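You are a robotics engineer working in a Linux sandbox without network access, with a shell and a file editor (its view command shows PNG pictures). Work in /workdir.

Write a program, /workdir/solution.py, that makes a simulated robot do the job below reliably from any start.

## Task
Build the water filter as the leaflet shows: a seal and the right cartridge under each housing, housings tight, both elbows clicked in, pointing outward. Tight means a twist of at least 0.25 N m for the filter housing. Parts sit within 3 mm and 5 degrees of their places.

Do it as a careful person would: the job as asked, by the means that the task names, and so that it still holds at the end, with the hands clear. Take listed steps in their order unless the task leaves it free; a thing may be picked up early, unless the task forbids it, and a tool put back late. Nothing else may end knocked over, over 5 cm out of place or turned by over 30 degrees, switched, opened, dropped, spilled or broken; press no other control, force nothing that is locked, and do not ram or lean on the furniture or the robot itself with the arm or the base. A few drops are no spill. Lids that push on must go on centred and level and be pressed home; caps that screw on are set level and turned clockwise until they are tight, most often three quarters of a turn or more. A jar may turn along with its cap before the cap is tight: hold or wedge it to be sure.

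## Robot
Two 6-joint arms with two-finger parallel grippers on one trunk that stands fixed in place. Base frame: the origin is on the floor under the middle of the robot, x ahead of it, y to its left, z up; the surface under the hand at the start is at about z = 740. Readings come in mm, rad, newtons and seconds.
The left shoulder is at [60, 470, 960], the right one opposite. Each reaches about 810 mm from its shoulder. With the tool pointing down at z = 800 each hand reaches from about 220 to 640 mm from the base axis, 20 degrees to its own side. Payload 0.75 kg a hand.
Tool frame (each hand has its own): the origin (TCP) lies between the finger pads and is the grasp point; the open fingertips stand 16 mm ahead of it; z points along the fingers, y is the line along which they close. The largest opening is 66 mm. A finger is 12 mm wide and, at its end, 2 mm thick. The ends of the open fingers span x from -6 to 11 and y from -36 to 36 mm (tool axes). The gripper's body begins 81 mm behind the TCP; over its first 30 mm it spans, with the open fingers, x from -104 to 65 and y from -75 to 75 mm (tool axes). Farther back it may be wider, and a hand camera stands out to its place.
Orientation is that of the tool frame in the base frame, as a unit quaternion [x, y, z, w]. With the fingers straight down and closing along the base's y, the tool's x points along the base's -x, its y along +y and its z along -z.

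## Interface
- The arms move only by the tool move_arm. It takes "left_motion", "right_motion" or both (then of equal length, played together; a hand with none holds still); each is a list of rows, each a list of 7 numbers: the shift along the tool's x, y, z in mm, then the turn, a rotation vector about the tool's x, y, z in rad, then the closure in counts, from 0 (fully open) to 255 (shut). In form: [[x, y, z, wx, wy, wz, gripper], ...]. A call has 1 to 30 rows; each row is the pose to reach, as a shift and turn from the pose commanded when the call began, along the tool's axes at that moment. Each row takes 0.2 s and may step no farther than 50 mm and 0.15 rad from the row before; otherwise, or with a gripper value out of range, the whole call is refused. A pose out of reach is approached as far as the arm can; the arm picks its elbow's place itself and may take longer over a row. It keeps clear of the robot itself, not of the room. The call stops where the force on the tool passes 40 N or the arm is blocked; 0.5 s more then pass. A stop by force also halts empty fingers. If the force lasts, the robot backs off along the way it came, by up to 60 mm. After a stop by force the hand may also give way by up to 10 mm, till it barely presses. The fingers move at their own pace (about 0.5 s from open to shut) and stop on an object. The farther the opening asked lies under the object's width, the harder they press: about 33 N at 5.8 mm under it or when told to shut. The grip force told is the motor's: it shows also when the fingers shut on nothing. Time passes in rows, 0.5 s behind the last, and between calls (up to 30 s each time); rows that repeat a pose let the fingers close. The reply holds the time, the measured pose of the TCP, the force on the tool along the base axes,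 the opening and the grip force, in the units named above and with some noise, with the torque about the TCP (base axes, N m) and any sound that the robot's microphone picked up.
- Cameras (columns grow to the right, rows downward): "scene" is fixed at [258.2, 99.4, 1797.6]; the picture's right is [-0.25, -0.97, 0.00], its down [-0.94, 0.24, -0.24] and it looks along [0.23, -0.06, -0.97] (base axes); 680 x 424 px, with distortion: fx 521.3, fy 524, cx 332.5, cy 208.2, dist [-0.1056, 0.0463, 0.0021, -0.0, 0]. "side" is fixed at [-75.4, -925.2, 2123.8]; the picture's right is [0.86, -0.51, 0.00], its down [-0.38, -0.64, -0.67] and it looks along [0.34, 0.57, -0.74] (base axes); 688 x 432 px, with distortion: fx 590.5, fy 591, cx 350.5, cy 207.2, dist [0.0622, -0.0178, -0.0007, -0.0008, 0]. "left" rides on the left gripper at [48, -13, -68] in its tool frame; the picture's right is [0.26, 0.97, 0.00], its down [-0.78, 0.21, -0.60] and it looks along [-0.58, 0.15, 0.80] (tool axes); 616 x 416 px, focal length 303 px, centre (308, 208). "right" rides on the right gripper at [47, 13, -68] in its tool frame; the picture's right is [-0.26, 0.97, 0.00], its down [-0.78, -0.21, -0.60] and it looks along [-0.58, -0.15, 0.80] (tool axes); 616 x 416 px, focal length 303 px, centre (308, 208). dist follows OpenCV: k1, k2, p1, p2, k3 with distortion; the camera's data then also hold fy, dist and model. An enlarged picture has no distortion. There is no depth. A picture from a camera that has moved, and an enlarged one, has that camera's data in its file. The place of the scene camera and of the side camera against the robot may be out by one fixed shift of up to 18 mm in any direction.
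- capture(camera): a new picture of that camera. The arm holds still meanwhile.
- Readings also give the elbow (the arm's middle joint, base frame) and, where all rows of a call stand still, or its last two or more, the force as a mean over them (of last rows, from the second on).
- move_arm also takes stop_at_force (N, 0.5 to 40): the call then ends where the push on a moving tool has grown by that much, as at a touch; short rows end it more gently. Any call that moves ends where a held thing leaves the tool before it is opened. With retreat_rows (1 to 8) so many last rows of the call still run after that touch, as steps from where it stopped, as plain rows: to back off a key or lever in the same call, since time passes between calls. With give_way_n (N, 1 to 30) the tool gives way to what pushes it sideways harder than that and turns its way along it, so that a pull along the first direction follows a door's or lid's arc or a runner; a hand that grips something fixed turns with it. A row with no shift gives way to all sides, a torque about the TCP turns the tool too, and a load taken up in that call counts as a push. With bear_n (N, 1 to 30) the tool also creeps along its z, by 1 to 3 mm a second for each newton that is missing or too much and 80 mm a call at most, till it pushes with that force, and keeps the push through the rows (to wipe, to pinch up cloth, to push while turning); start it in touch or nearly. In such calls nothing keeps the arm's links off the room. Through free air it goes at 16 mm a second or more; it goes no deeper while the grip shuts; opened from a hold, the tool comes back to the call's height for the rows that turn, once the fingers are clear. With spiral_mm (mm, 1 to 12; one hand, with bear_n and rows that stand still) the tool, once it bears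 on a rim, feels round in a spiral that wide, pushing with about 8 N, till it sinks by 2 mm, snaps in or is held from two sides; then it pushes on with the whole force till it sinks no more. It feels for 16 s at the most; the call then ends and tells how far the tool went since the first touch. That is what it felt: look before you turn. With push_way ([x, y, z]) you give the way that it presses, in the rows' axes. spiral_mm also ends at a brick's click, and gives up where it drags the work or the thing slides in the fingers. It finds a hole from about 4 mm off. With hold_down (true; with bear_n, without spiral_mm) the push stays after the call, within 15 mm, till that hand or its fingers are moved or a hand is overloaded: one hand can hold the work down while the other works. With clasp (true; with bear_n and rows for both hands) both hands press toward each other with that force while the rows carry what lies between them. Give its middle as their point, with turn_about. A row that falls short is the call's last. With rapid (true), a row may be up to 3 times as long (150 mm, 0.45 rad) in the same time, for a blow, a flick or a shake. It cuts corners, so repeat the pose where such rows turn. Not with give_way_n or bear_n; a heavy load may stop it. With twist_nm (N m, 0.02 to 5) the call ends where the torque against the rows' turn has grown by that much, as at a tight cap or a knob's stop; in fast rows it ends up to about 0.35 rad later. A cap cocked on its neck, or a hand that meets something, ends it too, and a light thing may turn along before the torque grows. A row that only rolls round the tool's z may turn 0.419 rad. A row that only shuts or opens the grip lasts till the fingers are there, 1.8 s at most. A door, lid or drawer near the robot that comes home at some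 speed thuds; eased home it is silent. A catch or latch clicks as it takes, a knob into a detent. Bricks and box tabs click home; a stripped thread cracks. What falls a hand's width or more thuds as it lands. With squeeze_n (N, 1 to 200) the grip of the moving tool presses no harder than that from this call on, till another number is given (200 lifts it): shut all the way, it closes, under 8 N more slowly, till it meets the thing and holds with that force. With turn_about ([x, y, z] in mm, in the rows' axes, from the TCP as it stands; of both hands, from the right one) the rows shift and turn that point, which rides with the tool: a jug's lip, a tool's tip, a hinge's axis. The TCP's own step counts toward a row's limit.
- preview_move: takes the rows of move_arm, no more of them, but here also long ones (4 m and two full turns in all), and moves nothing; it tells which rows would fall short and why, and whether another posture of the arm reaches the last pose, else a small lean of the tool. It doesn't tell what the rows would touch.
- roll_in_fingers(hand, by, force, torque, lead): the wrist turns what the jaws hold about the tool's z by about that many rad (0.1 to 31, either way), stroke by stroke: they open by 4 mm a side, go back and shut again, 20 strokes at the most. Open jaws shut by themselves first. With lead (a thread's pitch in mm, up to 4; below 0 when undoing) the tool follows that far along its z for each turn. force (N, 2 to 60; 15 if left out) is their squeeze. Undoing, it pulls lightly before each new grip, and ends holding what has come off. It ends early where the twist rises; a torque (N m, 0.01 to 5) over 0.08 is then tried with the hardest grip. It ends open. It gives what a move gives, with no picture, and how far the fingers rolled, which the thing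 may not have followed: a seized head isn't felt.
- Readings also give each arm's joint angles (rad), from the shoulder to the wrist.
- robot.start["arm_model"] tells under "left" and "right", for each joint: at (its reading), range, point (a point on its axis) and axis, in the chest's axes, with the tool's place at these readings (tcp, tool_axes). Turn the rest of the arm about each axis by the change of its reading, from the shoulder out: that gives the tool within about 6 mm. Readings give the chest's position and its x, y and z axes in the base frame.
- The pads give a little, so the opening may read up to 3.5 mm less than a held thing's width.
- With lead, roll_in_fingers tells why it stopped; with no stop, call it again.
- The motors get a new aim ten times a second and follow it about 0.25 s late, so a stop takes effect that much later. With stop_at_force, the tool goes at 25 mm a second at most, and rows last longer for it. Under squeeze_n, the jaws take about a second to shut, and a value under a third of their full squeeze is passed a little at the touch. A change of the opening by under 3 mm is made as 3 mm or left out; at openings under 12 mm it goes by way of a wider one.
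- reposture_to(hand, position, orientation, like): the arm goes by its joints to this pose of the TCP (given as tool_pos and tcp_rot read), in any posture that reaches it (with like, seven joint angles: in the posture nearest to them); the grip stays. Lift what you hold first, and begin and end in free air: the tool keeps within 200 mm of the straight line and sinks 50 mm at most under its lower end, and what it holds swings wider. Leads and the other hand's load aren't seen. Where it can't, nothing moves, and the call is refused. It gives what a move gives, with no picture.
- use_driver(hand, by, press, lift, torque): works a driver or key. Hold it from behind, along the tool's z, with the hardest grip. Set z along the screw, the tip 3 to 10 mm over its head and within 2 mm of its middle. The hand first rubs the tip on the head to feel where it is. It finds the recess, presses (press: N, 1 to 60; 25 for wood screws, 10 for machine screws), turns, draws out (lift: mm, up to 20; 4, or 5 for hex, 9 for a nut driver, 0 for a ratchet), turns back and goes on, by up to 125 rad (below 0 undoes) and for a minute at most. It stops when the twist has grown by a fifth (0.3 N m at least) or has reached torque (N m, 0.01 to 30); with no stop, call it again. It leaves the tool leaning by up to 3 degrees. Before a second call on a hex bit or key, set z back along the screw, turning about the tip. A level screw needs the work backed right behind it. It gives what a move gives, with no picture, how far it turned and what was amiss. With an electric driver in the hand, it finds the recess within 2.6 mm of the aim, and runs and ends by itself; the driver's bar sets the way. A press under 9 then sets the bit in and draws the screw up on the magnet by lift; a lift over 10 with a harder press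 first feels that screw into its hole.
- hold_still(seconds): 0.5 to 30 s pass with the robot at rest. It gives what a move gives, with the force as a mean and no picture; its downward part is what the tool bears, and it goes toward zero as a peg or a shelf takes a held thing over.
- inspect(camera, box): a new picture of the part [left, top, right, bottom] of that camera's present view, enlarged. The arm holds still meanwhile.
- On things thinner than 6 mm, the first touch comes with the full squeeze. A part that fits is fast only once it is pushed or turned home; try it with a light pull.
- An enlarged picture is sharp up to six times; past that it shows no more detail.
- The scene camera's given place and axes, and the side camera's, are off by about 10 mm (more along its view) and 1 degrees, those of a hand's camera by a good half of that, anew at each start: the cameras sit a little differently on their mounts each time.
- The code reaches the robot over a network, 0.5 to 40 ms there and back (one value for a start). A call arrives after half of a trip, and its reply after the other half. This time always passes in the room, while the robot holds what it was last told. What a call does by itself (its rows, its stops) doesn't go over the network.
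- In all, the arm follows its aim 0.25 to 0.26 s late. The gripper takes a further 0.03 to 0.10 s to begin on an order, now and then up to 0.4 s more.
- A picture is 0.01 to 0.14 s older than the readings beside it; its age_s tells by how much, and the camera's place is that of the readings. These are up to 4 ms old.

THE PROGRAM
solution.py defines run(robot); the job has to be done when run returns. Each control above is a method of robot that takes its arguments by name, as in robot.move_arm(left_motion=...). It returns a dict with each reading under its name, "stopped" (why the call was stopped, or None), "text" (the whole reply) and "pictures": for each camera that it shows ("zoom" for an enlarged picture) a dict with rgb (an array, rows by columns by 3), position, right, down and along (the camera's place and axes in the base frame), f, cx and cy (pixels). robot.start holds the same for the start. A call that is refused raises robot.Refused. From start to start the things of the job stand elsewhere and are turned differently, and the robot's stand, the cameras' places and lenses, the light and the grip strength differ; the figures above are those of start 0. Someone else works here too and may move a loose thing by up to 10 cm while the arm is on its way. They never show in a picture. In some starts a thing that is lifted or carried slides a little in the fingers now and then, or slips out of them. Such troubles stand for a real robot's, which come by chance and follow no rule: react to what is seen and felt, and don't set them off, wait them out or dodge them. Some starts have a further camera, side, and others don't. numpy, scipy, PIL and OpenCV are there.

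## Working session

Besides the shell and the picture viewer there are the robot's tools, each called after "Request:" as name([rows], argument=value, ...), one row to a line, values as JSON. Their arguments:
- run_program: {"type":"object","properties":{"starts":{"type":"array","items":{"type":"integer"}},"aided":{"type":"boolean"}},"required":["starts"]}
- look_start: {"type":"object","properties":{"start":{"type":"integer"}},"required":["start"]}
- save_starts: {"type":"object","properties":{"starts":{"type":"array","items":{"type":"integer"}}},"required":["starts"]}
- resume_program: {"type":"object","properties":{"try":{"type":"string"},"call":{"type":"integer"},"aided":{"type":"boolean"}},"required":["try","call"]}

Start 0 reads:
time_s: 0.0
left_tool_pos: [336.8, 105.5, 998.3]
left_tcp_rot: [0.002, 1.0, 0.01, -0.007]
left_wrist_force: [0.0, -0.7, 0.6]
left_wrist_torque: [0.02, 0.01, -0.04]
left_gripper_width: 66.0
left_grasp_force: 0.1
left_joint angles: [0.922, 0.367, 0.0, 1.272, 0.0, 1.525, 0.916]
left_elbow: [159.0, 340.2, 1218.7]
right_tool_pos: [448.8, -328.3, 1030.1]
right_tcp_rot: [-0.002, 1.0, -0.003, -0.01]
right_wrist_force: [0.4, 0.1, 0.3]
right_wrist_torque: [0.01, -0.01, 0.01]
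right_gripper_width: 66.0
right_grasp_force: 0.1
right_joint angles: [0.349, 0.201, 0.0, 1.412, 0.002, 1.55, 0.346]
right_elbow: [171.0, -430.2, 1242.1]
chest position: [0.0, -0.1, 959.8]
chest axes: [[1.0, 0.0, 0.0], [0.0, 1.0, 0.0], [0.0, 0.0, 1.0]]
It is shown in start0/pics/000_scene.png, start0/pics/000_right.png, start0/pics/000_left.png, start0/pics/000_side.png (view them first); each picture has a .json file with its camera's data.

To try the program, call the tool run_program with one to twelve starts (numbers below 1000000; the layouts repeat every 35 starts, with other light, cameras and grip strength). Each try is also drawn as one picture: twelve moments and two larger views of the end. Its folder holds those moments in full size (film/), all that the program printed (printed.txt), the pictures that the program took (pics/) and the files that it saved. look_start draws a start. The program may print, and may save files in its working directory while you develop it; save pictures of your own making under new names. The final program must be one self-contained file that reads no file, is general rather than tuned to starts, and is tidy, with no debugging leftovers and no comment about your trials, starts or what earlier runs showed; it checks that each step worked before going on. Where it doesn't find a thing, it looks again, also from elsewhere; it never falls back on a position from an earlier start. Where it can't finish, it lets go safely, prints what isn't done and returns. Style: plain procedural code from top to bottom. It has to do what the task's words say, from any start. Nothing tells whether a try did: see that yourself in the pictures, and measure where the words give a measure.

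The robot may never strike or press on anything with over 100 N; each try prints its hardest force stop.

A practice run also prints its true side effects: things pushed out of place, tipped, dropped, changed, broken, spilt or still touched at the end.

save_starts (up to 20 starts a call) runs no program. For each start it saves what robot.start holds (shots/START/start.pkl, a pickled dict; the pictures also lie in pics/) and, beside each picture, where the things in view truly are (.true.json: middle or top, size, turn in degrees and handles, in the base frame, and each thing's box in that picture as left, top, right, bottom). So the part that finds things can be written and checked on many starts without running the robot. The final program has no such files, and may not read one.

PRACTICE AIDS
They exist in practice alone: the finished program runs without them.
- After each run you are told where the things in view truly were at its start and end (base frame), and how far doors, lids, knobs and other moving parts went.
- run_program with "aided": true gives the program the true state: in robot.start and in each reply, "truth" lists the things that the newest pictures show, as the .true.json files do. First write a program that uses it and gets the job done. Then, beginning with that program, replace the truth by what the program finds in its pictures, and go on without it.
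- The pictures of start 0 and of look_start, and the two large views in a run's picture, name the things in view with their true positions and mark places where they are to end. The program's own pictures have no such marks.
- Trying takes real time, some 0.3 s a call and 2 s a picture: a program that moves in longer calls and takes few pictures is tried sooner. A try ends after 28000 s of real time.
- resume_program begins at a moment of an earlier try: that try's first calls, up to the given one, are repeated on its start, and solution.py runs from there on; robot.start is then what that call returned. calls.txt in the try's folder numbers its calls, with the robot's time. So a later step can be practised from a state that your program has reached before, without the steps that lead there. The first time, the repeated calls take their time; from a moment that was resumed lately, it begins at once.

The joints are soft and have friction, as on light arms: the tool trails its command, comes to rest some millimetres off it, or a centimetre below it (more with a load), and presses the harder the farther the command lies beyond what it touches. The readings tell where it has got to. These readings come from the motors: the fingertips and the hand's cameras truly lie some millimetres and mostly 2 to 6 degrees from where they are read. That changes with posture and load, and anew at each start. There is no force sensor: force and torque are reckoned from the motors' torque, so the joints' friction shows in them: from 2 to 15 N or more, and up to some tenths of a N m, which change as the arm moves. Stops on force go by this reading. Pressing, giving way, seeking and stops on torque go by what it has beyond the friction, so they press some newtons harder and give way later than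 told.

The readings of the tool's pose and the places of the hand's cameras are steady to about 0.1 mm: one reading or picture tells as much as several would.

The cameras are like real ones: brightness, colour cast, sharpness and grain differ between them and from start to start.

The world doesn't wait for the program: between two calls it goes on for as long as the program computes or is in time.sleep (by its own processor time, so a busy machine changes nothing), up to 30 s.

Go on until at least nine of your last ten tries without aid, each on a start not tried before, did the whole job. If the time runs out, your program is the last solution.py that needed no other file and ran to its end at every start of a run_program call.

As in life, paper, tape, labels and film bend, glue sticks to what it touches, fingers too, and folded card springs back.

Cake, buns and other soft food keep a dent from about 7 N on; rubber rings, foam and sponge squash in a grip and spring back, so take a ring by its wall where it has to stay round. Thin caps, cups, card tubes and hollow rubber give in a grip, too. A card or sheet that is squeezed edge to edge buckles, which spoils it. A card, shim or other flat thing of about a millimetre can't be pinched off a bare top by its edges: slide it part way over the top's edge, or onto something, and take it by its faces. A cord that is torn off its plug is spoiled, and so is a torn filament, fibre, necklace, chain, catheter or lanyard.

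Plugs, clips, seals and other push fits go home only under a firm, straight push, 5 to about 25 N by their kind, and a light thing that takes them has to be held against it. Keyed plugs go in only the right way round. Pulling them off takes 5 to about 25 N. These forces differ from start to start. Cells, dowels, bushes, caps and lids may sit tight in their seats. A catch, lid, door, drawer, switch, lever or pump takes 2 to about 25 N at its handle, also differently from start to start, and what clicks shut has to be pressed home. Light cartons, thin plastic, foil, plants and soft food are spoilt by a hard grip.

```bash
cd /workdir; ls -laR . | head -50; cat start0/pics/*.json; nproc; free -g; python3 -c "import cv2, scipy, numpy; print(cv2.__version__, scipy.__version__, numpy.__version__)"; pip list 2>/dev/null
```

```text
.:
total 16
drwxr-xr-x  4 agent agent 4096 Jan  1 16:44 .
drwxr-xr-x 22 root  root  4096 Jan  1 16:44 ..
drwxr-xr-x  2 agent agent 4096 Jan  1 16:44 pics
drwxr-xr-x  3 agent agent 4096 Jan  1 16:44 start0

./pics:
total 8
drwxr-xr-x 2 agent agent 4096 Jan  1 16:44 .
drwxr-xr-x 4 agent agent 4096 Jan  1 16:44 ..

./start0:
total 12
drwxr-xr-x 3 agent agent 4096 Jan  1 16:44 .
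drwxr-xr-x 4 agent agent 4096 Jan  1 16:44 ..
drwxr-xr-x 2 agent agent 4096 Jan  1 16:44 pics

./start0/pics:
total 1376
drwxr-xr-x 2 agent agent   4096 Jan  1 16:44 .
drwxr-xr-x 3 agent agent   4096 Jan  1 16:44 ..
-rw-r--r-- 1 agent agent    194 Jan  1  1970 000_left.json
-rw-r--r-- 1 agent agent 337394 Jan  1  1970 000_left.png
-rw-r--r-- 1 agent agent    194 Jan  1  1970 000_right.json
-rw-r--r-- 1 agent agent 279309 Jan  1  1970 000_right.png
-rw-r--r-- 1 agent agent    269 Jan  1  1970 000_scene.json
-rw-r--r-- 1 agent agent 408369 Jan  1  1970 000_scene.png
-rw-r--r-- 1 agent agent    277 Jan  1  1970 000_side.json
-rw-r--r-- 1 agent agent 350018 Jan  1  1970 000_side.png
{"position": [289.9, 91.6, 1066.7], "right": [-0.2514, 0.9677, 0.0226], "down": [0.7859, 0.1903, 0.5883], "along": [0.565, 0.1656, -0.8084], "f": 303.0, "cx": 308.0, "cy": 208.0, "age_s": 0.024}{"position": [402.8, -315.3, 1099.2], "right": [0.2535, 0.9673, -0.01], "down": [0.788, -0.2005, 0.582], "along": [0.561, -0.1554, -0.8131], "f": 303.0, "cx": 308.0, "cy": 208.0, "age_s": 0.022}{"position": [258.2, 99.4, 1797.6], "right": [-0.2471, -0.969, 0.0], "down": [-0.9404, 0.2398, -0.241], "along": [0.2335, -0.0596, -0.9705], "f": 521.3, "cx": 332.5, "cy": 208.2, "fy": 524.0, "dist": [-0.1056, 0.0463, 0.0021, -0.0, 0], "model": "radial", "age_s": 0.12}{"position": [-75.4, -925.2, 2123.8], "right": [0.8582, -0.5133, 0.0], "down": [-0.3813, -0.6375, -0.6695], "along": [0.3437, 0.5745, -0.7428], "f": 590.5, "cx": 350.5, "cy": 207.2, "fy": 591.0, "dist": [0.0622, -0.0178, -0.0007, -0.0008, 0], "model": "radial", "age_s": 0.109}2
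               total        used        free      shared  buff/cache   available
Mem:               3           0           3           0           0           3
Swap:              0           0           0
4.12.0 1.16.1 2.3.5
```

View /workdir/start0/pics/000_scene.png

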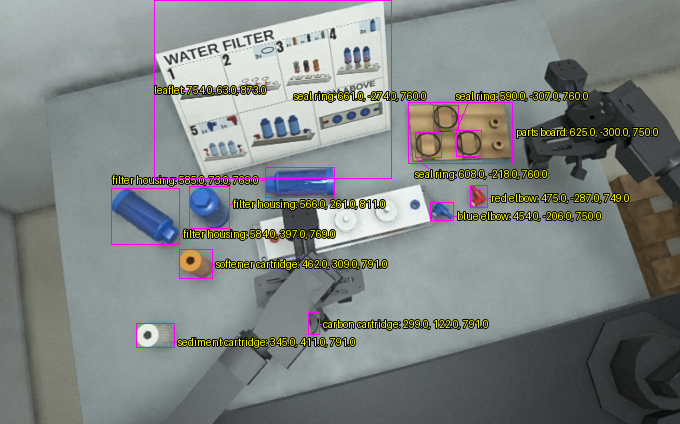

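View /workdir/start0/pics/000_right.png

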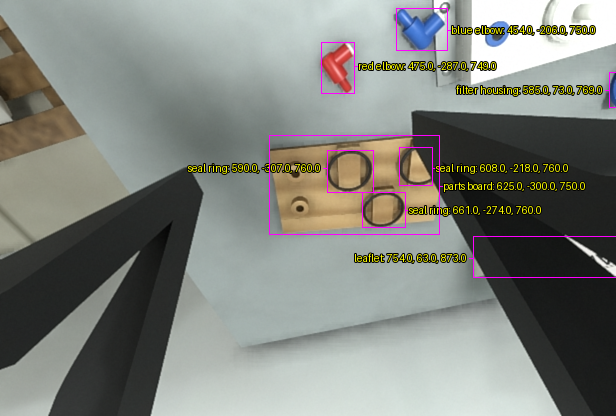

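View /workdir/start0/pics/000_left.png

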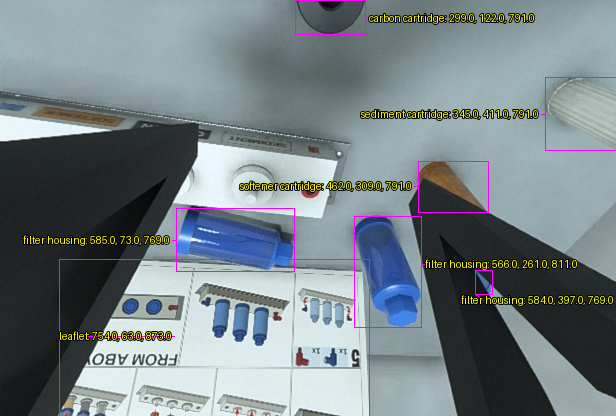

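View /workdir/start0/pics/000_side.png

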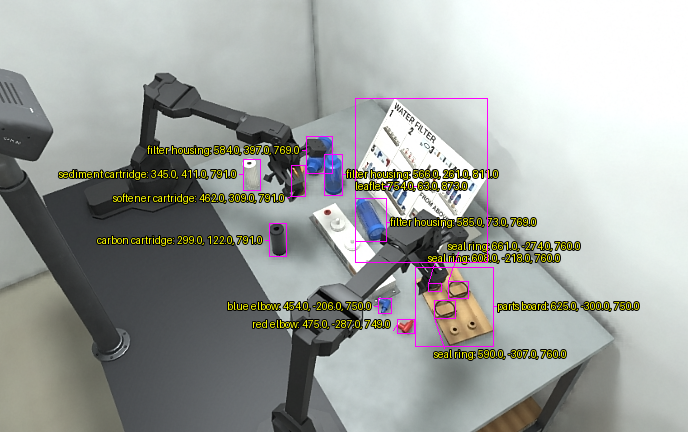

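Request:
save_starts(starts=[0,1,2,3,4,5,6,7,8,9,10,11,12,13,14,15,16,17,18,19])

```text
shots/0: start.pkl, pics/000_scene.true.json, pics/000_right.true.json, pics/000_left.true.json, pics/000_side.true.json
shots/1: start.pkl, pics/000_scene.true.json, pics/000_right.true.json, pics/000_left.true.json, pics/000_side.true.json
shots/2: start.pkl, pics/000_scene.true.json, pics/000_right.true.json, pics/000_left.true.json, pics/000_side.true.json
shots/3: start.pkl, pics/000_scene.true.json, pics/000_right.true.json, pics/000_left.true.json, pics/000_side.true.json
shots/4: start.pkl, pics/000_scene.true.json, pics/000_right.true.json, pics/000_left.true.json, pics/000_side.true.json
shots/5: start.pkl, pics/000_scene.true.json, pics/000_right.true.json, pics/000_left.true.json, pics/000_side.true.json
shots/6: start.pkl, pics/000_scene.true.json, pics/000_right.true.json, pics/000_left.true.json, pics/000_side.true.json
shots/7: start.pkl, pics/000_scene.true.json, pics/000_right.true.json, pics/000_left.true.json, pics/000_side.true.json
shots/8: start.pkl, pics/000_scene.true.json, pics/000_right.true.json, pics/000_left.true.json, pics/000_side.true.json
shots/9: start.pkl, pics/000_scene.true.json, pics/000_right.true.json, pics/000_left.true.json, pics/000_side.true.json
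shots/10: start.pkl, pics/000_scene.true.json, pics/000_right.true.json, pics/000_left.true.json, pics/000_side.true.json
shots/11: start.pkl, pics/000_scene.true.json, pics/000_right.true.json, pics/000_left.true.json, pics/000_side.true.json
shots/12: start.pkl, pics/000_scene.true.json, pics/000_right.true.json, pics/000_left.true.json, pics/000_side.true.json
shots/13: start.pkl, pics/000_scene.true.json, pics/000_right.true.json, pics/000_left.true.json, pics/000_side.true.json
shots/14: start.pkl, pics/000_scene.true.json, pics/000_right.true.json, pics/000_left.true.json, pics/000_side.true.json
shots/15: start.pkl, pics/000_scene.true.json, pics/000_right.true.json, pics/000_left.true.json, pics/000_side.true.json
shots/16: start.pkl, pics/000_scene.true.json, pics/000_right.true.json, pics/000_left.true.json, pics/000_side.true.json
shots/17: start.pkl, pics/000_scene.true.json, pics/000_right.true.json, pics/000_left.true.json, pics/000_side.true.json
shots/18: start.pkl, pics/000_scene.true.json, pics/000_right.true.json, pics/000_left.true.json, pics/000_side.true.json
shots/19: start.pkl, pics/000_scene.true.json, pics/000_right.true.json, pics/000_left.true.json, pics/000_side.true.json
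```

Request:
save_starts(starts=[20,21,22,23,24,25,26,27,28,29,30,31,32,33,34,35,36,37,38,39])

```text
shots/20: start.pkl, pics/000_scene.true.json, pics/000_right.true.json, pics/000_left.true.json, pics/000_side.true.json
shots/21: start.pkl, pics/000_scene.true.json, pics/000_right.true.json, pics/000_left.true.json, pics/000_side.true.json
shots/22: start.pkl, pics/000_scene.true.json, pics/000_right.true.json, pics/000_left.true.json, pics/000_side.true.json
shots/23: start.pkl, pics/000_scene.true.json, pics/000_right.true.json, pics/000_left.true.json, pics/000_side.true.json
shots/24: start.pkl, pics/000_scene.true.json, pics/000_right.true.json, pics/000_left.true.json, pics/000_side.true.json
shots/25: start.pkl, pics/000_scene.true.json, pics/000_right.true.json, pics/000_left.true.json, pics/000_side.true.json
shots/26: start.pkl, pics/000_scene.true.json, pics/000_right.true.json, pics/000_left.true.json, pics/000_side.true.json
shots/27: start.pkl, pics/000_scene.true.json, pics/000_right.true.json, pics/000_left.true.json, pics/000_side.true.json
shots/28: start.pkl, pics/000_scene.true.json, pics/000_right.true.json, pics/000_left.true.json, pics/000_side.true.json
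shots/29: start.pkl, pics/000_scene.true.json, pics/000_right.true.json, pics/000_left.true.json, pics/000_side.true.json
shots/30: start.pkl, pics/000_scene.true.json, pics/000_right.true.json, pics/000_left.true.json, pics/000_side.true.json
shots/31: start.pkl, pics/000_scene.true.json, pics/000_right.true.json, pics/000_left.true.json, pics/000_side.true.json
shots/32: start.pkl, pics/000_scene.true.json, pics/000_right.true.json, pics/000_left.true.json, pics/000_side.true.json
shots/33: start.pkl, pics/000_scene.true.json, pics/000_right.true.json, pics/000_left.true.json, pics/000_side.true.json
shots/34: start.pkl, pics/000_scene.true.json, pics/000_right.true.json, pics/000_left.true.json, pics/000_side.true.json
shots/35: start.pkl, pics/000_scene.true.json, pics/000_right.true.json, pics/000_left.true.json, pics/000_side.true.json
shots/36: start.pkl, pics/000_scene.true.json, pics/000_right.true.json, pics/000_left.true.json, pics/000_side.true.json
shots/37: start.pkl, pics/000_scene.true.json, pics/000_right.true.json, pics/000_left.true.json, pics/000_side.true.json
shots/38: start.pkl, pics/000_scene.true.json, pics/000_right.true.json, pics/000_left.true.json, pics/000_side.true.json
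shots/39: start.pkl, pics/000_scene.true.json, pics/000_right.true.json, pics/000_left.true.json, pics/000_side.true.json
```

```bash
cd /workdir; ls shots/0 shots/0/pics; cat shots/0/pics/000_scene.true.json; python3 -c "
import pickle
d=pickle.load(open('shots/0/start.pkl','rb'))
for k,v in d.items():
    if k=='pictures':
        for c,p in v.items(): print(c,{a:(b if a!='rgb' else b.shape) for a,b in p.items()})
    else: print(k,repr(v))
"
```

```text
shots/0:
pics
start.pkl

shots/0/pics:
000_left.json
000_left.png
000_left.true.json
000_right.json
000_right.png
000_right.true.json
000_scene.json
000_scene.png
000_scene.true.json
000_side.json
000_side.png
000_side.true.json
{"time_s": 0.0, "things": [{"name": "seal ring", "centre": [608.0, -218.0, 760.0], "size": [57.0, 56.0, 4.0], "yaw": -101.0, "tilt": 0, "foot_top_z": [758.0, 762.0], "box": [415, 132, 441, 157]}, {"name": "sediment cartridge", "centre": [345.0, 411.0, 791.0], "size": [42.0, 40.0, 102.0], "yaw": 98.0, "tilt": 0, "foot_top_z": [740.0, 842.0], "box": [136, 323, 174, 347]}, {"name": "seal ring", "centre": [590.0, -307.0, 760.0], "size": [57.0, 56.0, 4.0], "yaw": -101.0, "tilt": 0, "foot_top_z": [758.0, 762.0], "box": [456, 130, 481, 156]}, {"name": "carbon cartridge", "centre": [299.0, 122.0, 791.0], "size": [42.0, 40.0, 102.0], "yaw": 134.0, "tilt": 0, "foot_top_z": [740.0, 842.0], "box": [308, 312, 319, 334]}, {"name": "seal ring", "centre": [661.0, -274.0, 760.0], "size": [57.0, 56.0, 4.0], "yaw": -101.0, "tilt": 0, "foot_top_z": [758.0, 762.0], "box": [433, 105, 458, 129]}, {"name": "softener cartridge", "centre": [462.0, 309.0, 791.0], "size": [42.0, 40.0, 102.0], "yaw": 166.0, "tilt": 0, "foot_top_z": [740.0, 842.0], "box": [179, 249, 212, 278]}, {"name": "filter housing", "centre": [585.0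, 73.0, 769.0], "size": [58.0, 58.0, 142.0], "yaw": 110.0, "tilt": 90, "foot_top_z": [740.0, 798.0], "box": [265, 167, 334, 197]}, {"name": "filter housing", "centre": [566.0, 261.0, 811.0], "size": [58.0, 58.0, 142.0], "yaw": -72.0, "tilt": 0, "foot_top_z": [740.0, 882.0], "box": [189, 186, 229, 228]}, {"name": "filter housing", "centre": [584.0, 397.0, 769.0], "size": [58.0, 58.0, 142.0], "yaw": -106.0, "tilt": 90, "foot_top_z": [740.0, 798.0], "box": [111, 188, 179, 244]}, {"name": "red elbow", "centre": [475.0, -287.0, 749.0], "size": [34.0, 18.0, 44.0], "yaw": -68.0, "tilt": 90, "foot_top_z": [739.0, 758.0], "box": [470, 185, 487, 207]}, {"name": "blue elbow", "centre": [454.0, -206.0, 750.0], "size": [34.0, 18.0, 44.0], "yaw": 124.0, "tilt": 90, "foot_top_z": [738.0, 762.0], "box": [430, 202, 453, 220]}, {"name": "parts board", "centre": [625.0, -300.0, 750.0], "size": [220.0, 130.0, 21.0], "yaw": -101.0, "tilt": 0, "foot_top_z": [740.0, 761.0], "box": [408, 102, 512, 163]}, {"name": "leaflet", "centre": [754.0, 63.0, 873.0], "size": [420.0, 193.0, 265.0], "yaw": -88.0, "tilt": 0, "foot_top_z": [740.0, 1005.0], "box": [154, 0, 391, 178]}]}stopped None
text 'time_s: 0.0\nleft_tool_pos: [336.8, 105.5, 998.3]\nleft_tcp_rot: [0.002, 1.0, 0.01, -0.007]\nleft_wrist_force: [0.0, -0.7, 0.6]\nleft_wrist_torque: [0.02, 0.01, -0.04]\nleft_gripper_width: 66.0\nleft_grasp_force: 0.1\nleft_joint angles: [0.922, 0.367, 0.0, 1.272, 0.0, 1.525, 0.916]\nleft_elbow: [159.0, 340.2, 1218.7]\nright_tool_pos: [448.8, -328.3, 1030.1]\nright_tcp_rot: [-0.002, 1.0, -0.003, -0.01]\nright_wrist_force: [0.4, 0.1, 0.3]\nright_wrist_torque: [0.01, -0.01, 0.01]\nright_gripper_width: 66.0\nright_grasp_force: 0.1\nright_joint angles: [0.349, 0.201, 0.0, 1.412, 0.002, 1.55, 0.346]\nright_elbow: [171.0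, -430.2, 1242.1]\nchest position: [0.0, -0.1, 959.8]\nchest axes: [[1.0, 0.0, 0.0], [0.0, 1.0, 0.0], [0.0, 0.0, 1.0]]'
time_s 0.0
left_tool_pos [336.8, 105.5, 998.3]
left_tcp_rot [0.002, 1.0, 0.01, -0.007]
left_wrist_force [0.0, -0.7, 0.6]
left_wrist_torque [0.02, 0.01, -0.04]
left_gripper_width 66.0
left_grasp_force 0.1
left_joint angles [0.922, 0.367, 0.0, 1.272, 0.0, 1.525, 0.916]
left_elbow [159.0, 340.2, 1218.7]
right_tool_pos [448.8, -328.3, 1030.1]
right_tcp_rot [-0.002, 1.0, -0.003, -0.01]
right_wrist_force [0.4, 0.1, 0.3]
right_wrist_torque [0.01, -0.01, 0.01]
right_gripper_width 66.0
right_grasp_force 0.1
right_joint angles [0.349, 0.201, 0.0, 1.412, 0.002, 1.55, 0.346]
right_elbow [171.0, -430.2, 1242.1]
chest position [0.0, -0.1, 959.8]
chest axes [[1.0, 0.0, 0.0], [0.0, 1.0, 0.0], [0.0, 0.0, 1.0]]
scene {'position': array([ 258.2,   99.4, 1797.6]), 'right': array([-0.2471, -0.969 ,  0.    ]), 'down': array([-0.9404,  0.2398, -0.241 ]), 'along': array([ 0.2335, -0.0596, -0.9705]), 'f': 521.3, 'cx': 332.5, 'cy': 208.2, 'fy': 524.0, 'dist': array([-0.1056,  0.0463,  0.0021, -0.    ,  0.    ]), 'model': 'radial', 'age_s': 0.12, 'rgb': (424, 680, 3)}
right {'position': array([ 402.8, -315.3, 1099.2]), 'right': array([ 0.2535,  0.9673, -0.01  ]), 'down': array([ 0.788 , -0.2005,  0.582 ]), 'along': array([ 0.561 , -0.1554, -0.8131]), 'f': 303.0, 'cx': 308.0, 'cy': 208.0, 'age_s': 0.022, 'rgb': (416, 616, 3)}
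left {'position': array([ 289.9,   91.6, 1066.7]), 'right': array([-0.2514,  0.9677,  0.0226]), 'down': array([0.7859, 0.1903, 0.5883]), 'along': array([ 0.565 ,  0.1656, -0.8084]), 'f': 303.0, 'cx': 308.0, 'cy': 208.0, 'age_s': 0.024, 'rgb': (416, 616, 3)}
side {'position': array([ -75.4, -925.2, 2123.8]), 'right': array([ 0.8582, -0.5133,  0.    ]), 'down': array([-0.3813, -0.6375, -0.6695]), 'along': array([ 0.3437,  0.5745, -0.7428]), 'f': 590.5, 'cx': 350.5, 'cy': 207.2, 'fy': 591.0, 'dist': array([ 0.0622, -0.0178, -0.0007, -0.0008,  0.    ]), 'model': 'radial', 'age_s': 0.109, 'rgb': (432, 688, 3)}
arm_model {'left': {'at': [0.92101, 0.36704, 0.0, 1.27287, 0.0007, 1.52594, 0.91595], 'range': [[-3.05433, 3.05433], [-1.81514, 1.22173], [0.0, 0.0], [0.03491, 3.10669], [-3.05433, 3.05433], [-1.8326, 2.19911], [-3.05433, 3.05433]], 'point': [[60.0, 470.0, -48.0], [60.0, 470.0, 0.0], [60.0, 470.0, 0.0], [158.8, 340.0, 258.6], [279.5, 181.2, 244.8], [339.8, 101.7, 237.9], [338.2, 103.7, 133.2]], 'axis': [[0.0, 0.0, -1.0], [0.7962, 0.605, 0.0], [0.0, 0.0, 0.0], [0.7962, 0.605, 0.0], [-0.6035, 0.7943, 0.0691], [0.7962, 0.605, -0.0007], [0.0153, -0.019, 0.9997]], 'slides': [False, False, False, False, False, False, False], 'tcp': [336.8, 105.5, 38.2], 'tool_axes': [[-0.9999, 0.0042, 0.0146], [0.0045, 0.9998, 0.0189], [-0.0146, 0.019, -0.9997]]}, 'right': {'at': [0.34872, 0.20019, 0.0, 1.41232, 0.00175, 1.5495, 0.34488], 'range': [[-3.05433, 3.05433], [-1.81514, 1.22173], [0.0, 0.0], [0.03491, 3.10669], [-3.05433, 3.05433], [-1.8326, 2.19911], [-3.05433, 3.05433]], 'point': [[60.0, -470.0, -48.1], [60.0, -470.0, 0.0], [60.0, -470.0, 0.0], [170.9, -429.7, 282.2], [358.7, -361.4, 273.8], [452.6, -327.3, 269.7], [450.5, -327.8, 164.9]], 'axis': [[0.0, 0.0, 1.0], [-0.3417, 0.9398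, 0.0], [0.0, 0.0, 0.0], [-0.3417, 0.9398, 0.0], [0.939, 0.3414, -0.0417], [-0.3416, 0.9398, 0.0017], [-0.0197, -0.0054, -0.9998]], 'slides': [False, False, False, False, False, False, False], 'tcp': [448.7, -328.3, 70.0], 'tool_axes': [[-0.9998, -0.0029, 0.0189], [-0.003, 1.0, -0.0053], [-0.0189, -0.0054, -0.9998]]}}
```

```bash
cd /workdir; mkdir -p v; cat > mont.py <<'E'
import cv2, numpy as np
def mont(ims, cols, out, labels=None, scale=1.0):
    h=max(i.shape[0] for i in ims); w=max(i.shape[1] for i in ims)
    rows=(len(ims)+cols-1)//cols
    M=np.zeros((rows*h,cols*w,3),np.uint8)
    for k,i in enumerate(ims):
        r,c=divmod(k,cols); M[r*h:r*h+i.shape[0],c*w:c*w+i.shape[1]]=i
        if labels: cv2.putText(M,str(labels[k]),(c*w+4,r*h+18),0,0.6,(0,0,255),2)
    if scale!=1: M=cv2.resize(M,None,fx=scale,fy=scale,interpolation=cv2.INTER_AREA if scale<1 else cv2.INTER_CUBIC)
    cv2.imwrite(out,M)
E
python3 -c "
from mont import *
for g in range(4):
    s=list(range(g*9,g*9+9))
    mont([cv2.imread(f'shots/{i}/pics/000_scene.png') for i in s],3,f'v/sc{g}.png',s)
"
```

```text
(no output)
```

View /workdir/v/sc0.png

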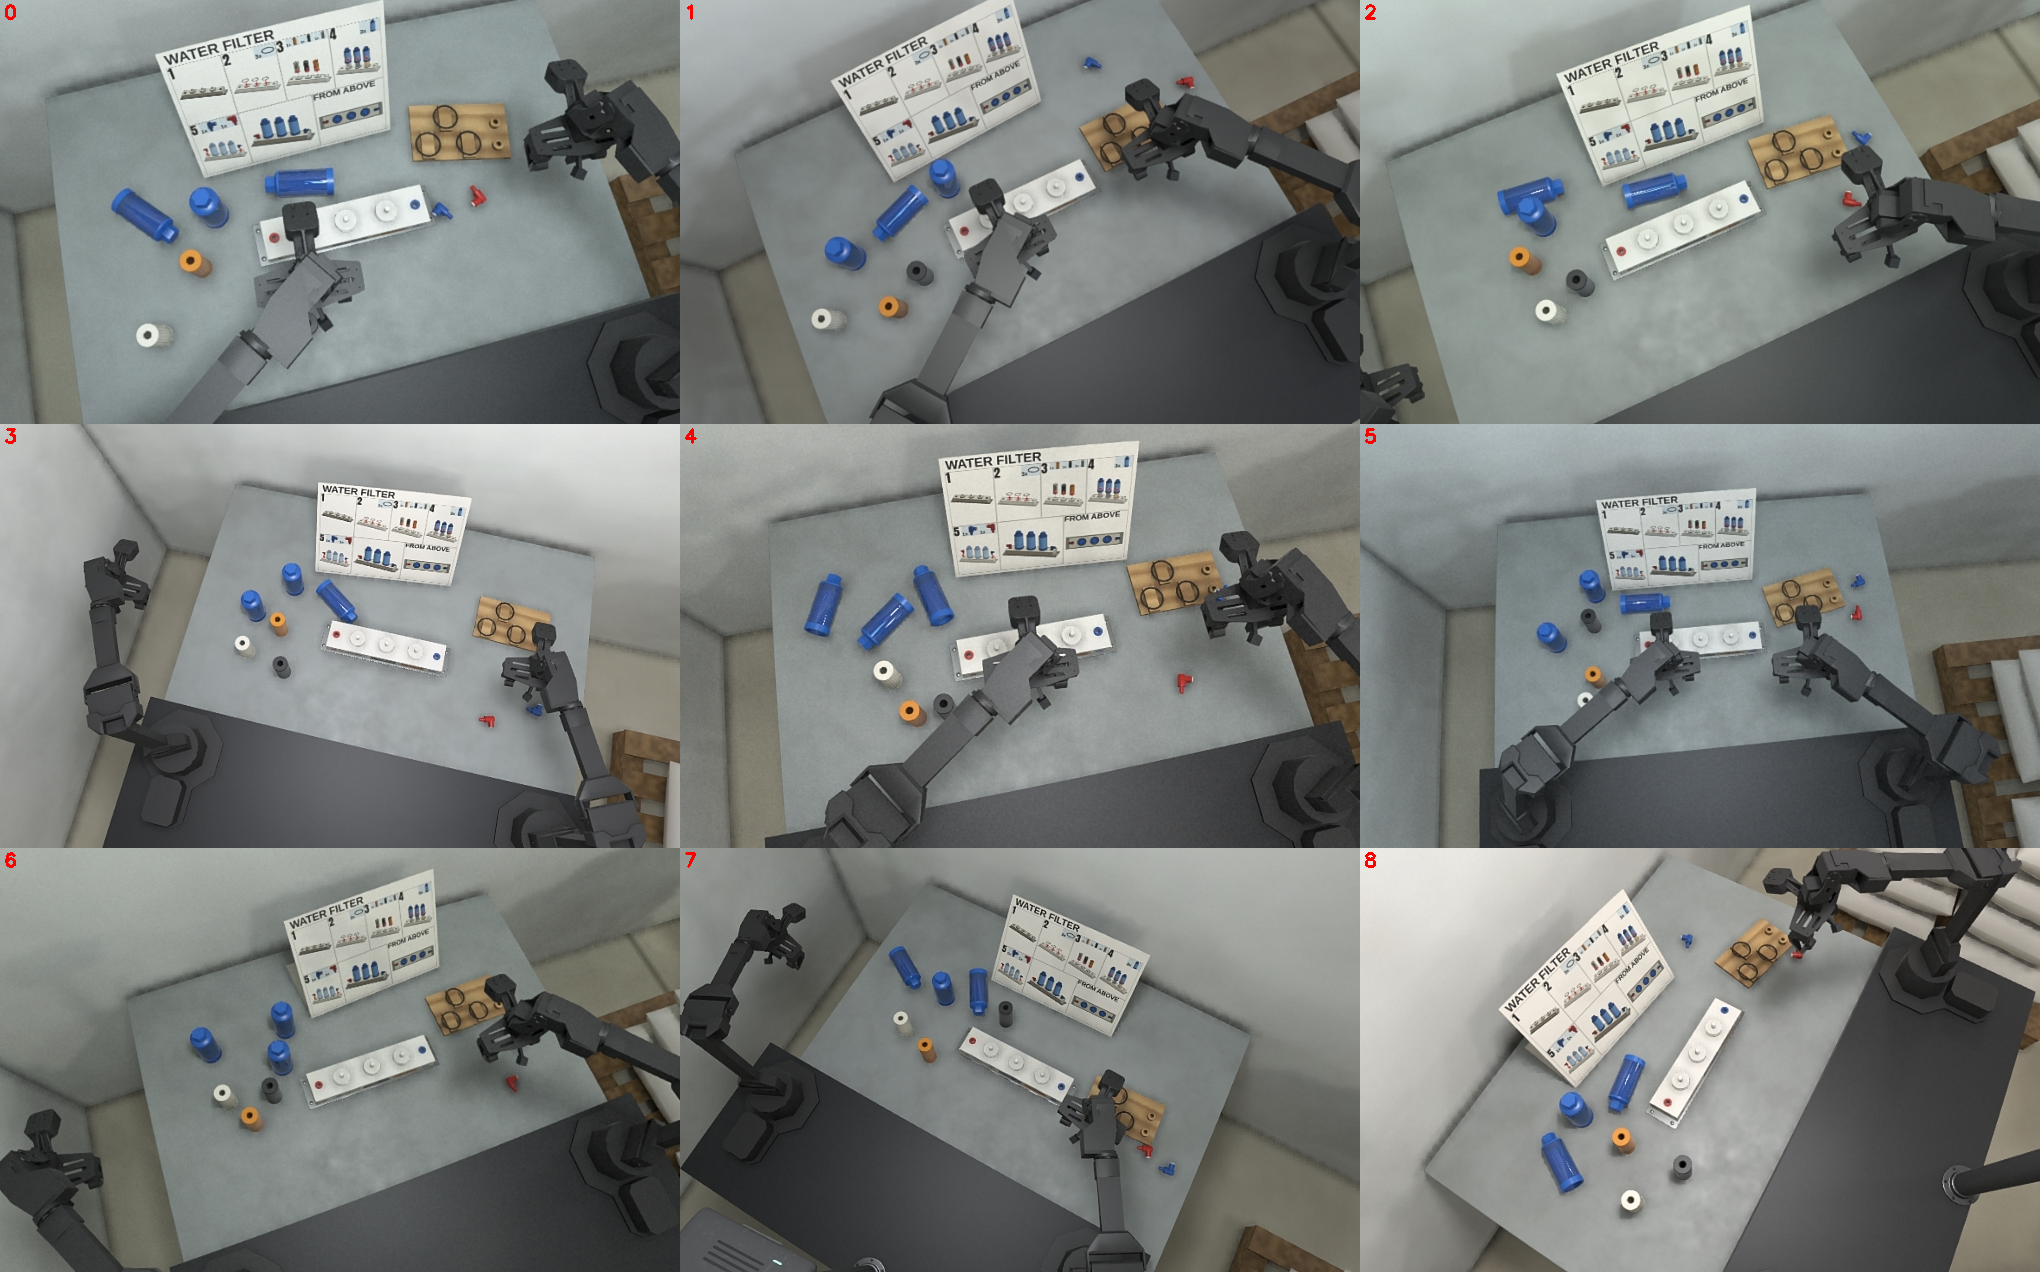

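View /workdir/v/sc1.png

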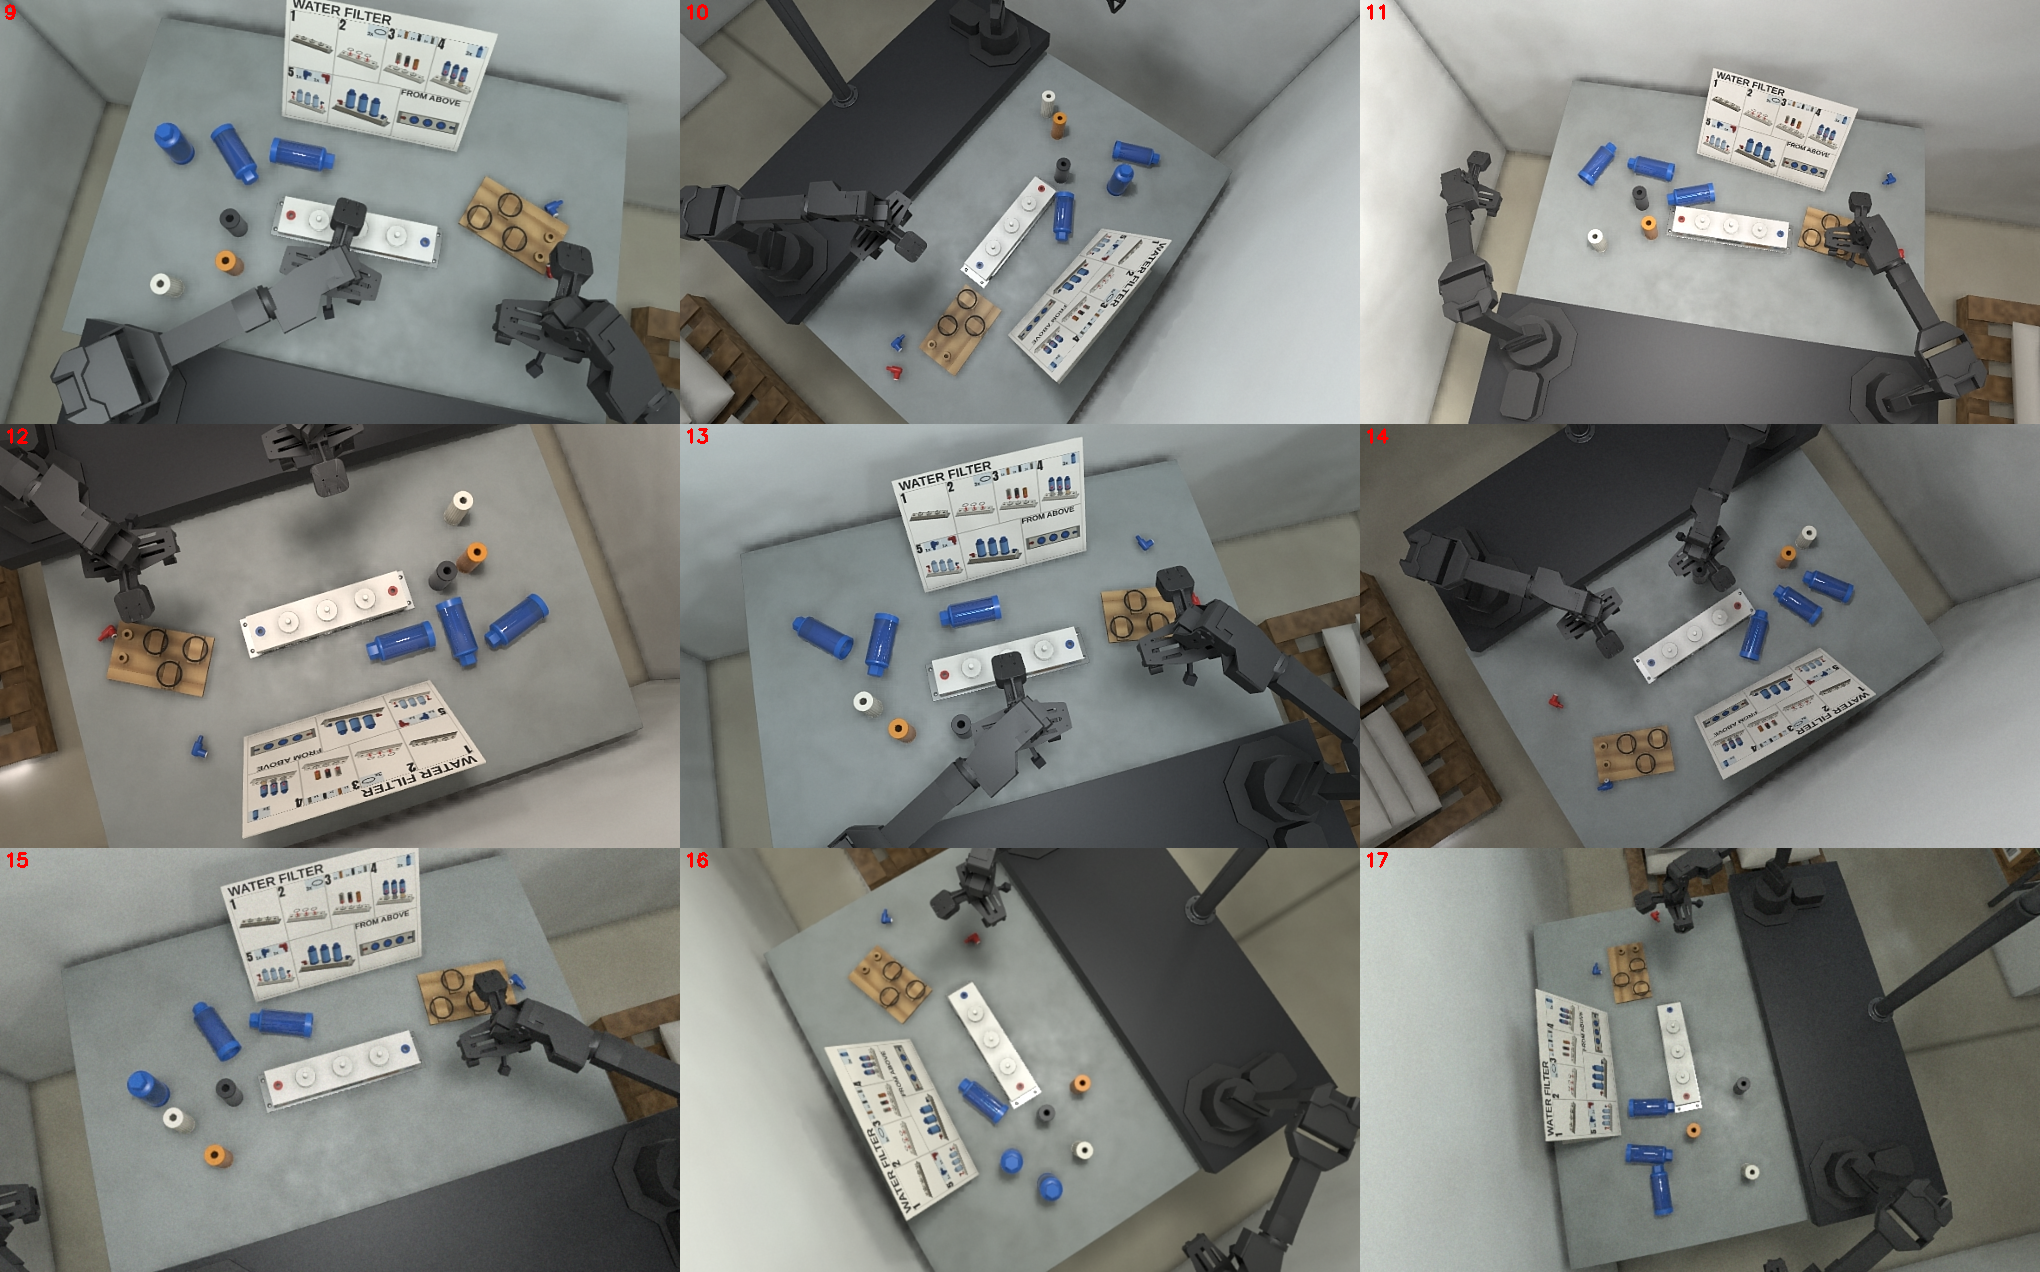

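```bash
cd /workdir; cat > tab.py <<'E'
import json,glob,pickle,numpy as np
def truth(s):
    T={}
    for f in glob.glob(f'shots/{s}/pics/*.true.json'):
        for t in json.load(open(f))['things']:
            T[(t['name'],tuple(t['centre']))]=t
    return sorted(T.values(),key=lambda t:t['name'])
if __name__=='__main__':
  for s in range(37):
    T=truth(s)
    o=[]
    for t in T:
        if t['name'] in('seal ring','leaflet'): continue
        c=t['centre']
        n={'filter housing':'H','blue elbow':'Eb','red elbow':'Er','parts board':'B','carbon cartridge':'Cc','sediment cartridge':'Cw','softener cartridge':'Co'}.get(t['name'],t['name'])
        o.append(f"{n}({c[0]:.0f},{c[1]:.0f}"+(f",{c[2]:.0f}" if n[0]=='E' or n=='Cc' else '')+(f" y{t['yaw']:.0f}" if t['tilt'] or n=='B' else '')+(f" t{t['tilt']}" if t['tilt'] not in (0,90) else '')+")")
    L=[t for t in T if t['name']=='leaflet']
    print(s,' '.join(o),'L',L[0]['centre'][:2],L[0]['yaw'])
E
python3 tab.py
```

```text
0 Eb(454,-206,750 y124) Cc(299,122,791) H(585,73 y110) H(566,261) H(584,397 y-106) B(625,-300 y-101) Er(475,-287,749 y-68) Cw(345,411) Co(462,309) L [754.0, 63.0] -88.0Traceback (most recent call last):
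  File "/workdir/tab.py", line 18, in <module>
    print(s,' '.join(o),'L',L[0]['centre'][:2],L[0]['yaw'])
                            ~^^^
IndexError: list index out of range
```

```bash
cd /workdir; sed -i "s/'L',L\[0\]\['centre'\]\[:2\],L\[0\]\['yaw'\]/'L',(L[0]['centre'][:2],L[0]['yaw']) if L else None/" tab.py; python3 tab.py; cat shots/1/pics/*.true.json | python3 -c "
import sys,re
print(set(re.findall(r'\"name\": \"([^\"]*)\"',sys.stdin.read())))"; cat shots/*/pics/*.true.json | python3 -c "
import sys,re
s=sys.stdin.read()
print(set(re.findall(r'\"name\": \"([^\"]*)\"',s)), set(re.findall(r'\"([a-z_]*)\":',s)))"
```

```text
0 Eb(454,-206,750 y124) Cc(299,122,791) H(585,73 y110) H(566,261) H(584,397 y-106) B(625,-300 y-101) Er(475,-287,749 y-68) Cw(345,411) Co(462,309) L ([754.0, 63.0], -88.0)
1 Eb(742,-331,749 y122) Cc(433,275,791) H(606,138) H(586,270 y143) H(544,408) B(541,-330 y-88) Er(592,-525,749 y-12) Cw(427,496) Co(389,357) L None
2 Eb(519,-392,749 y-69) Cc(447,352,791) H(586,123 y-67) H(620,389) H(689,386 y-65) Er(384,-290,749 y143) Cw(414,430) Co(540,444) L None
3 Eb(401,-455,749 y-10) Cc(347,276,791) H(581,166 y-96) H(612,311) H(505,404) B(639,-360 y-92) Er(333,-325,749 y14) Cw(380,394) Co(468,316) L None
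4 Eb(528,-472,762 y48) Cc(372,215,791) H(645,211 y45) H(595,328 y159) H(668,458 y8) B(575,-377 y-90) Er(330,-323,749 y74) Cw(465,328) Co(371,285) L None
5 Eb(628,-490,749 y15) Cc(561,303,791) H(610,147 y-61) H(663,295) H(521,414) Er(529,-468,749 y-92) Cw(330,320) Co(398,297) L None
6 Eb(410,-432,749 y149) Cc(501,268,791) H(677,181) H(577,220) H(677,397) B(576,-346 y-88) Er(314,-362,749 y97) Cw(523,384) Co(446,336) L None
7 Eb(422,-567,749 y7) Cc(598,50,791) H(630,165 y-118) H(578,257) H(594,409 y-90) B(515,-388 y-87) Er(434,-491,749 y21) Cw(422,303) Co(386,197) L None
8 Eb(696,-312,749 y19) Cc(365,268,791) H(602,158 y132) H(658,280) H(633,400 y3) B(500,-384 y-103) Er(395,-444,749 y-150) Cw(424,391) Co(518,284) L None
9 Eb(624,-336,751 y-145) Cc(436,363,791) H(623,253 y-59) H(592,402 y-105) H(583,538) B(567,-247 y-111) Er(487,-348,753 y-142) Cw(276,469) Co(350,350) L None
10 Eb(435,-456,749 y-8) Cc(497,230,791) H(584,119 y-27) H(655,309) H(647,432 y55) B(545,-320 y-88) Er(474,-527,749 y118) Cw(324,392) Co(398,349) L None
11 Eb(722,-475,749 y28) Cc(523,278,791) H(562,134 y140) H(636,270 y115) H(629,434 y6) B(510,-327 y-99) Er(478,-509,749 y19) Cw(373,378) Co(436,234) L None
12 Eb(675,-293,749 y54) Cc(483,308,791) H(590,179 y-60) H(607,309 y32) H(623,432 y-41) B(465,-330 y-117) Er(383,-430,752 y-154) Cw(350,391) Co(464,381) L None
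13 Eb(705,-421,749 y-71) Cc(355,133,791) H(616,58 y119) H(587,279 y-171) H(647,412 y80) B(517,-367 y-99) Er(520,-485,753 y-88) Cw(452,325) Co(379,263) L None
14 Eb(694,-503,754 y162) Cc(343,57,791) H(577,95 y161) H(566,248 y-127) H(572,353 y-115) Er(419,-490,749 y-58) Cw(426,375) Co(441,292) L None
15 Eb(566,-371,752 y111) Cc(491,353,791) H(624,204 y98) H(652,356 y50) H(547,521) B(583,-247 y-95) Er(420,-261,749 y10) Cw(462,472) Co(364,407) L None
16 Eb(549,-493,749 y144) Cc(462,244,791) H(585,123 y-39) H(600,300) H(552,407) B(644,-305 y-71) Er(373,-289,749 y-89) Cw(430,373) Co(343,228) L None
17 Eb(706,-363,749 y162) Cc(302,151,791) H(594,160 y-158) H(626,302 y76) H(612,411 y-160) B(597,-331 y-90) Er(460,-536,749 y29) Cw(335,411) Co(479,258) L None
18 Eb(667,-326,749 y-41) Cc(324,311,791) H(602,125 y-39) H(574,353) H(582,441) B(546,-326 y-97) Er(534,-399,757 y-175) Cw(489,525) Co(487,298) L None
19 Eb(557,-347,753 y-19 t107) Cc(374,270,791) H(602,185 y-72) H(655,391) H(672,475 y33) B(503,-230 y-85) Er(697,-428,749 y133) Cw(508,509) Co(406,471) L None
20 Eb(735,-387,749 y-150) Cc(371,174,791) H(594,188 y-166) H(567,274 y3) H(646,390 y121) B(471,-365 y-88) Er(397,-467,753 y150) Cw(420,416) Co(343,237) L None
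21 Eb(611,-465,751 y28 t98) Cc(331,133,791) H(608,195 y43) H(564,311) H(648,454 y126) B(612,-346 y-77) Er(439,-271,749 y-179) Cw(374,361) Co(468,333) L None
22 Eb(657,-441,749 y61) Cc(396,166,791) H(568,83 y-82) H(611,258 y136) H(623,382 y178) B(518,-350 y-98) Er(435,-428,752 y-139 t97) Cw(434,419) Co(409,265) L None
23 Eb(705,-358,755 y18 t113) Cc(439,192,791) H(655,172 y99) H(633,307) H(625,448) Er(740,-443,749 y-162) Cw(456,461) Co(422,282) L None
24 Eb(501,-443,749 y31) Cc(472,336,791) H(568,203 y106) H(595,345) H(660,399 y-63) B(574,-274 y-88) Er(415,-391,749 y59) Cw(461,484) Co(396,329) L None
25 Eb(395,-391,749 y-75) Cc(287,54,791) H(615,-112 y98) H(655,124) H(639,293) B(577,-463 y-89) Er(398,-532,749 y136) Cw(513,263) Co(424,245) L None
26 Eb(451,-491,749 y-118) Cc(521,178,791) H(640,158 y75) H(688,249) H(601,344 y-151) B(581,-380 y-87) Er(344,-495,749 y-84) Cw(403,291) Co(490,246) L None
27 Eb(571,-441,752 y-87 t87) Cc(310,130,791) H(588,144 y-68) H(602,314 y-176) H(619,466 y52) B(543,-321 y-82) Er(393,-507,749 y23) Cw(424,442) Co(358,281) L None
28 Eb(774,-402,749 y-77) Cc(588,258,791) H(679,194 y-69) H(616,338) H(692,453 y-121) B(501,-289 y-104) Er(568,-461,749 y9) Cw(513,339) Co(442,338) L None
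29 Eb(676,-326,749 y85) Cc(355,356,791) H(596,118 y127) H(578,339 y124) H(673,385) B(525,-228 y-90) Er(468,-380,749 y-39) Cw(399,467) Co(541,458) L None
30 Eb(629,-373,749 y159) Cc(374,236,791) H(597,245) H(583,382 y-95) H(534,527) B(557,-216 y-85) Er(488,-342,749 y37) Cw(434,589) Co(350,443) L None
31 Eb(650,-373,750 y93 t96) Cc(465,267,791) H(597,164 y-172) H(603,286 y-153) H(570,469 y137) B(584,-301 y-101) Er(439,-531,749 y-33) Cw(302,385) Co(438,349) L None
32 Eb(719,-427,749 y-100) Cc(486,216,791) H(626,145 y-33) H(656,275) H(667,416 y177) B(568,-437 y-90) Er(584,-549,756 y-49 t106) Cw(560,279) Co(487,291) L None
33 Eb(541,-525,749 y81) Cc(344,50,791) H(571,170 y-78) H(595,295) H(626,391 y-148) B(649,-323 y-62) Er(725,-418,751 y32 t98) Cw(440,379) Co(310,218) L ([757.0, 71.0], -85.0)
34 Eb(672,-494,750 y-31 t97) Cc(353,179,791) H(633,151 y-79) H(573,236 y-109) H(642,461 y-168) B(632,-370 y-87) Er(450,-299,749 y-157) Cw(397,390) Co(522,342) L None
35 Eb(454,-206,750 y124) Cc(299,121,791) H(585,73 y110) H(566,261) H(584,397 y-106) Er(475,-287,749 y-68) Cw(345,411) Co(462,308) L None
36 Eb(742,-331,749 y122) Cc(433,275,791) H(606,138) H(586,270 y143) H(544,408) B(541,-330 y-88) Er(592,-525,749 y-12) Cw(427,496) Co(389,357) L None
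{'blue elbow', 'filter housing', 'sediment cartridge', 'carbon cartridge', 'red elbow', 'softener cartridge', 'parts board', 'seal ring'}
{'leaflet', 'red elbow', 'seal ring', 'sediment cartridge', 'parts board', 'softener cartridge', 'carbon cartridge', 'filter housing', 'blue elbow'} {'foot_top_z', 'name', 'time_s', 'tilt', 'box', 'size', 'things', 'yaw', 'centre'}
```

```bash
cd /workdir; cat > solution.py <<'E'
import numpy as np, cv2
def run(robot):
    print([k for k in dir(robot) if not k.startswith('_')])
    print(robot.start.get('truth'))
    for box in ([150,0,400,180],[160,40,290,120],[270,10,400,100],[190,100,320,180],[290,70,400,150],[400,95,520,170],[420,175,500,230],[330,170,450,250],[100,160,240,260],[255,155,345,210]):
        r=robot.inspect(camera='scene',box=box)
    print({k:(v if k!='pictures' else {c:{a:(b if a!='rgb' else b.shape) for a,b in p.items()} for c,p in v.items()}) for k,v in r.items()})
    r=robot.move_arm(left_motion=[[0,0,-10,0,0,0,0]])
    print({k:(v if k!='pictures' else {c:{a:(b if a!='rgb' else b.shape) for a,b in p.items()} for c,p in v.items()}) for k,v in r.items()})
    r=robot.preview_move(left_motion=[[0,0,-10,0,0,0,0],[-800,0,0,0,0,0,0]])
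    print({k:(v if k!='pictures' else {c:{a:(b if a!='rgb' else b.shape) for a,b in p.items()} for c,p in v.items()}) for k,v in r.items()})
E
```

```text
(no output)
```

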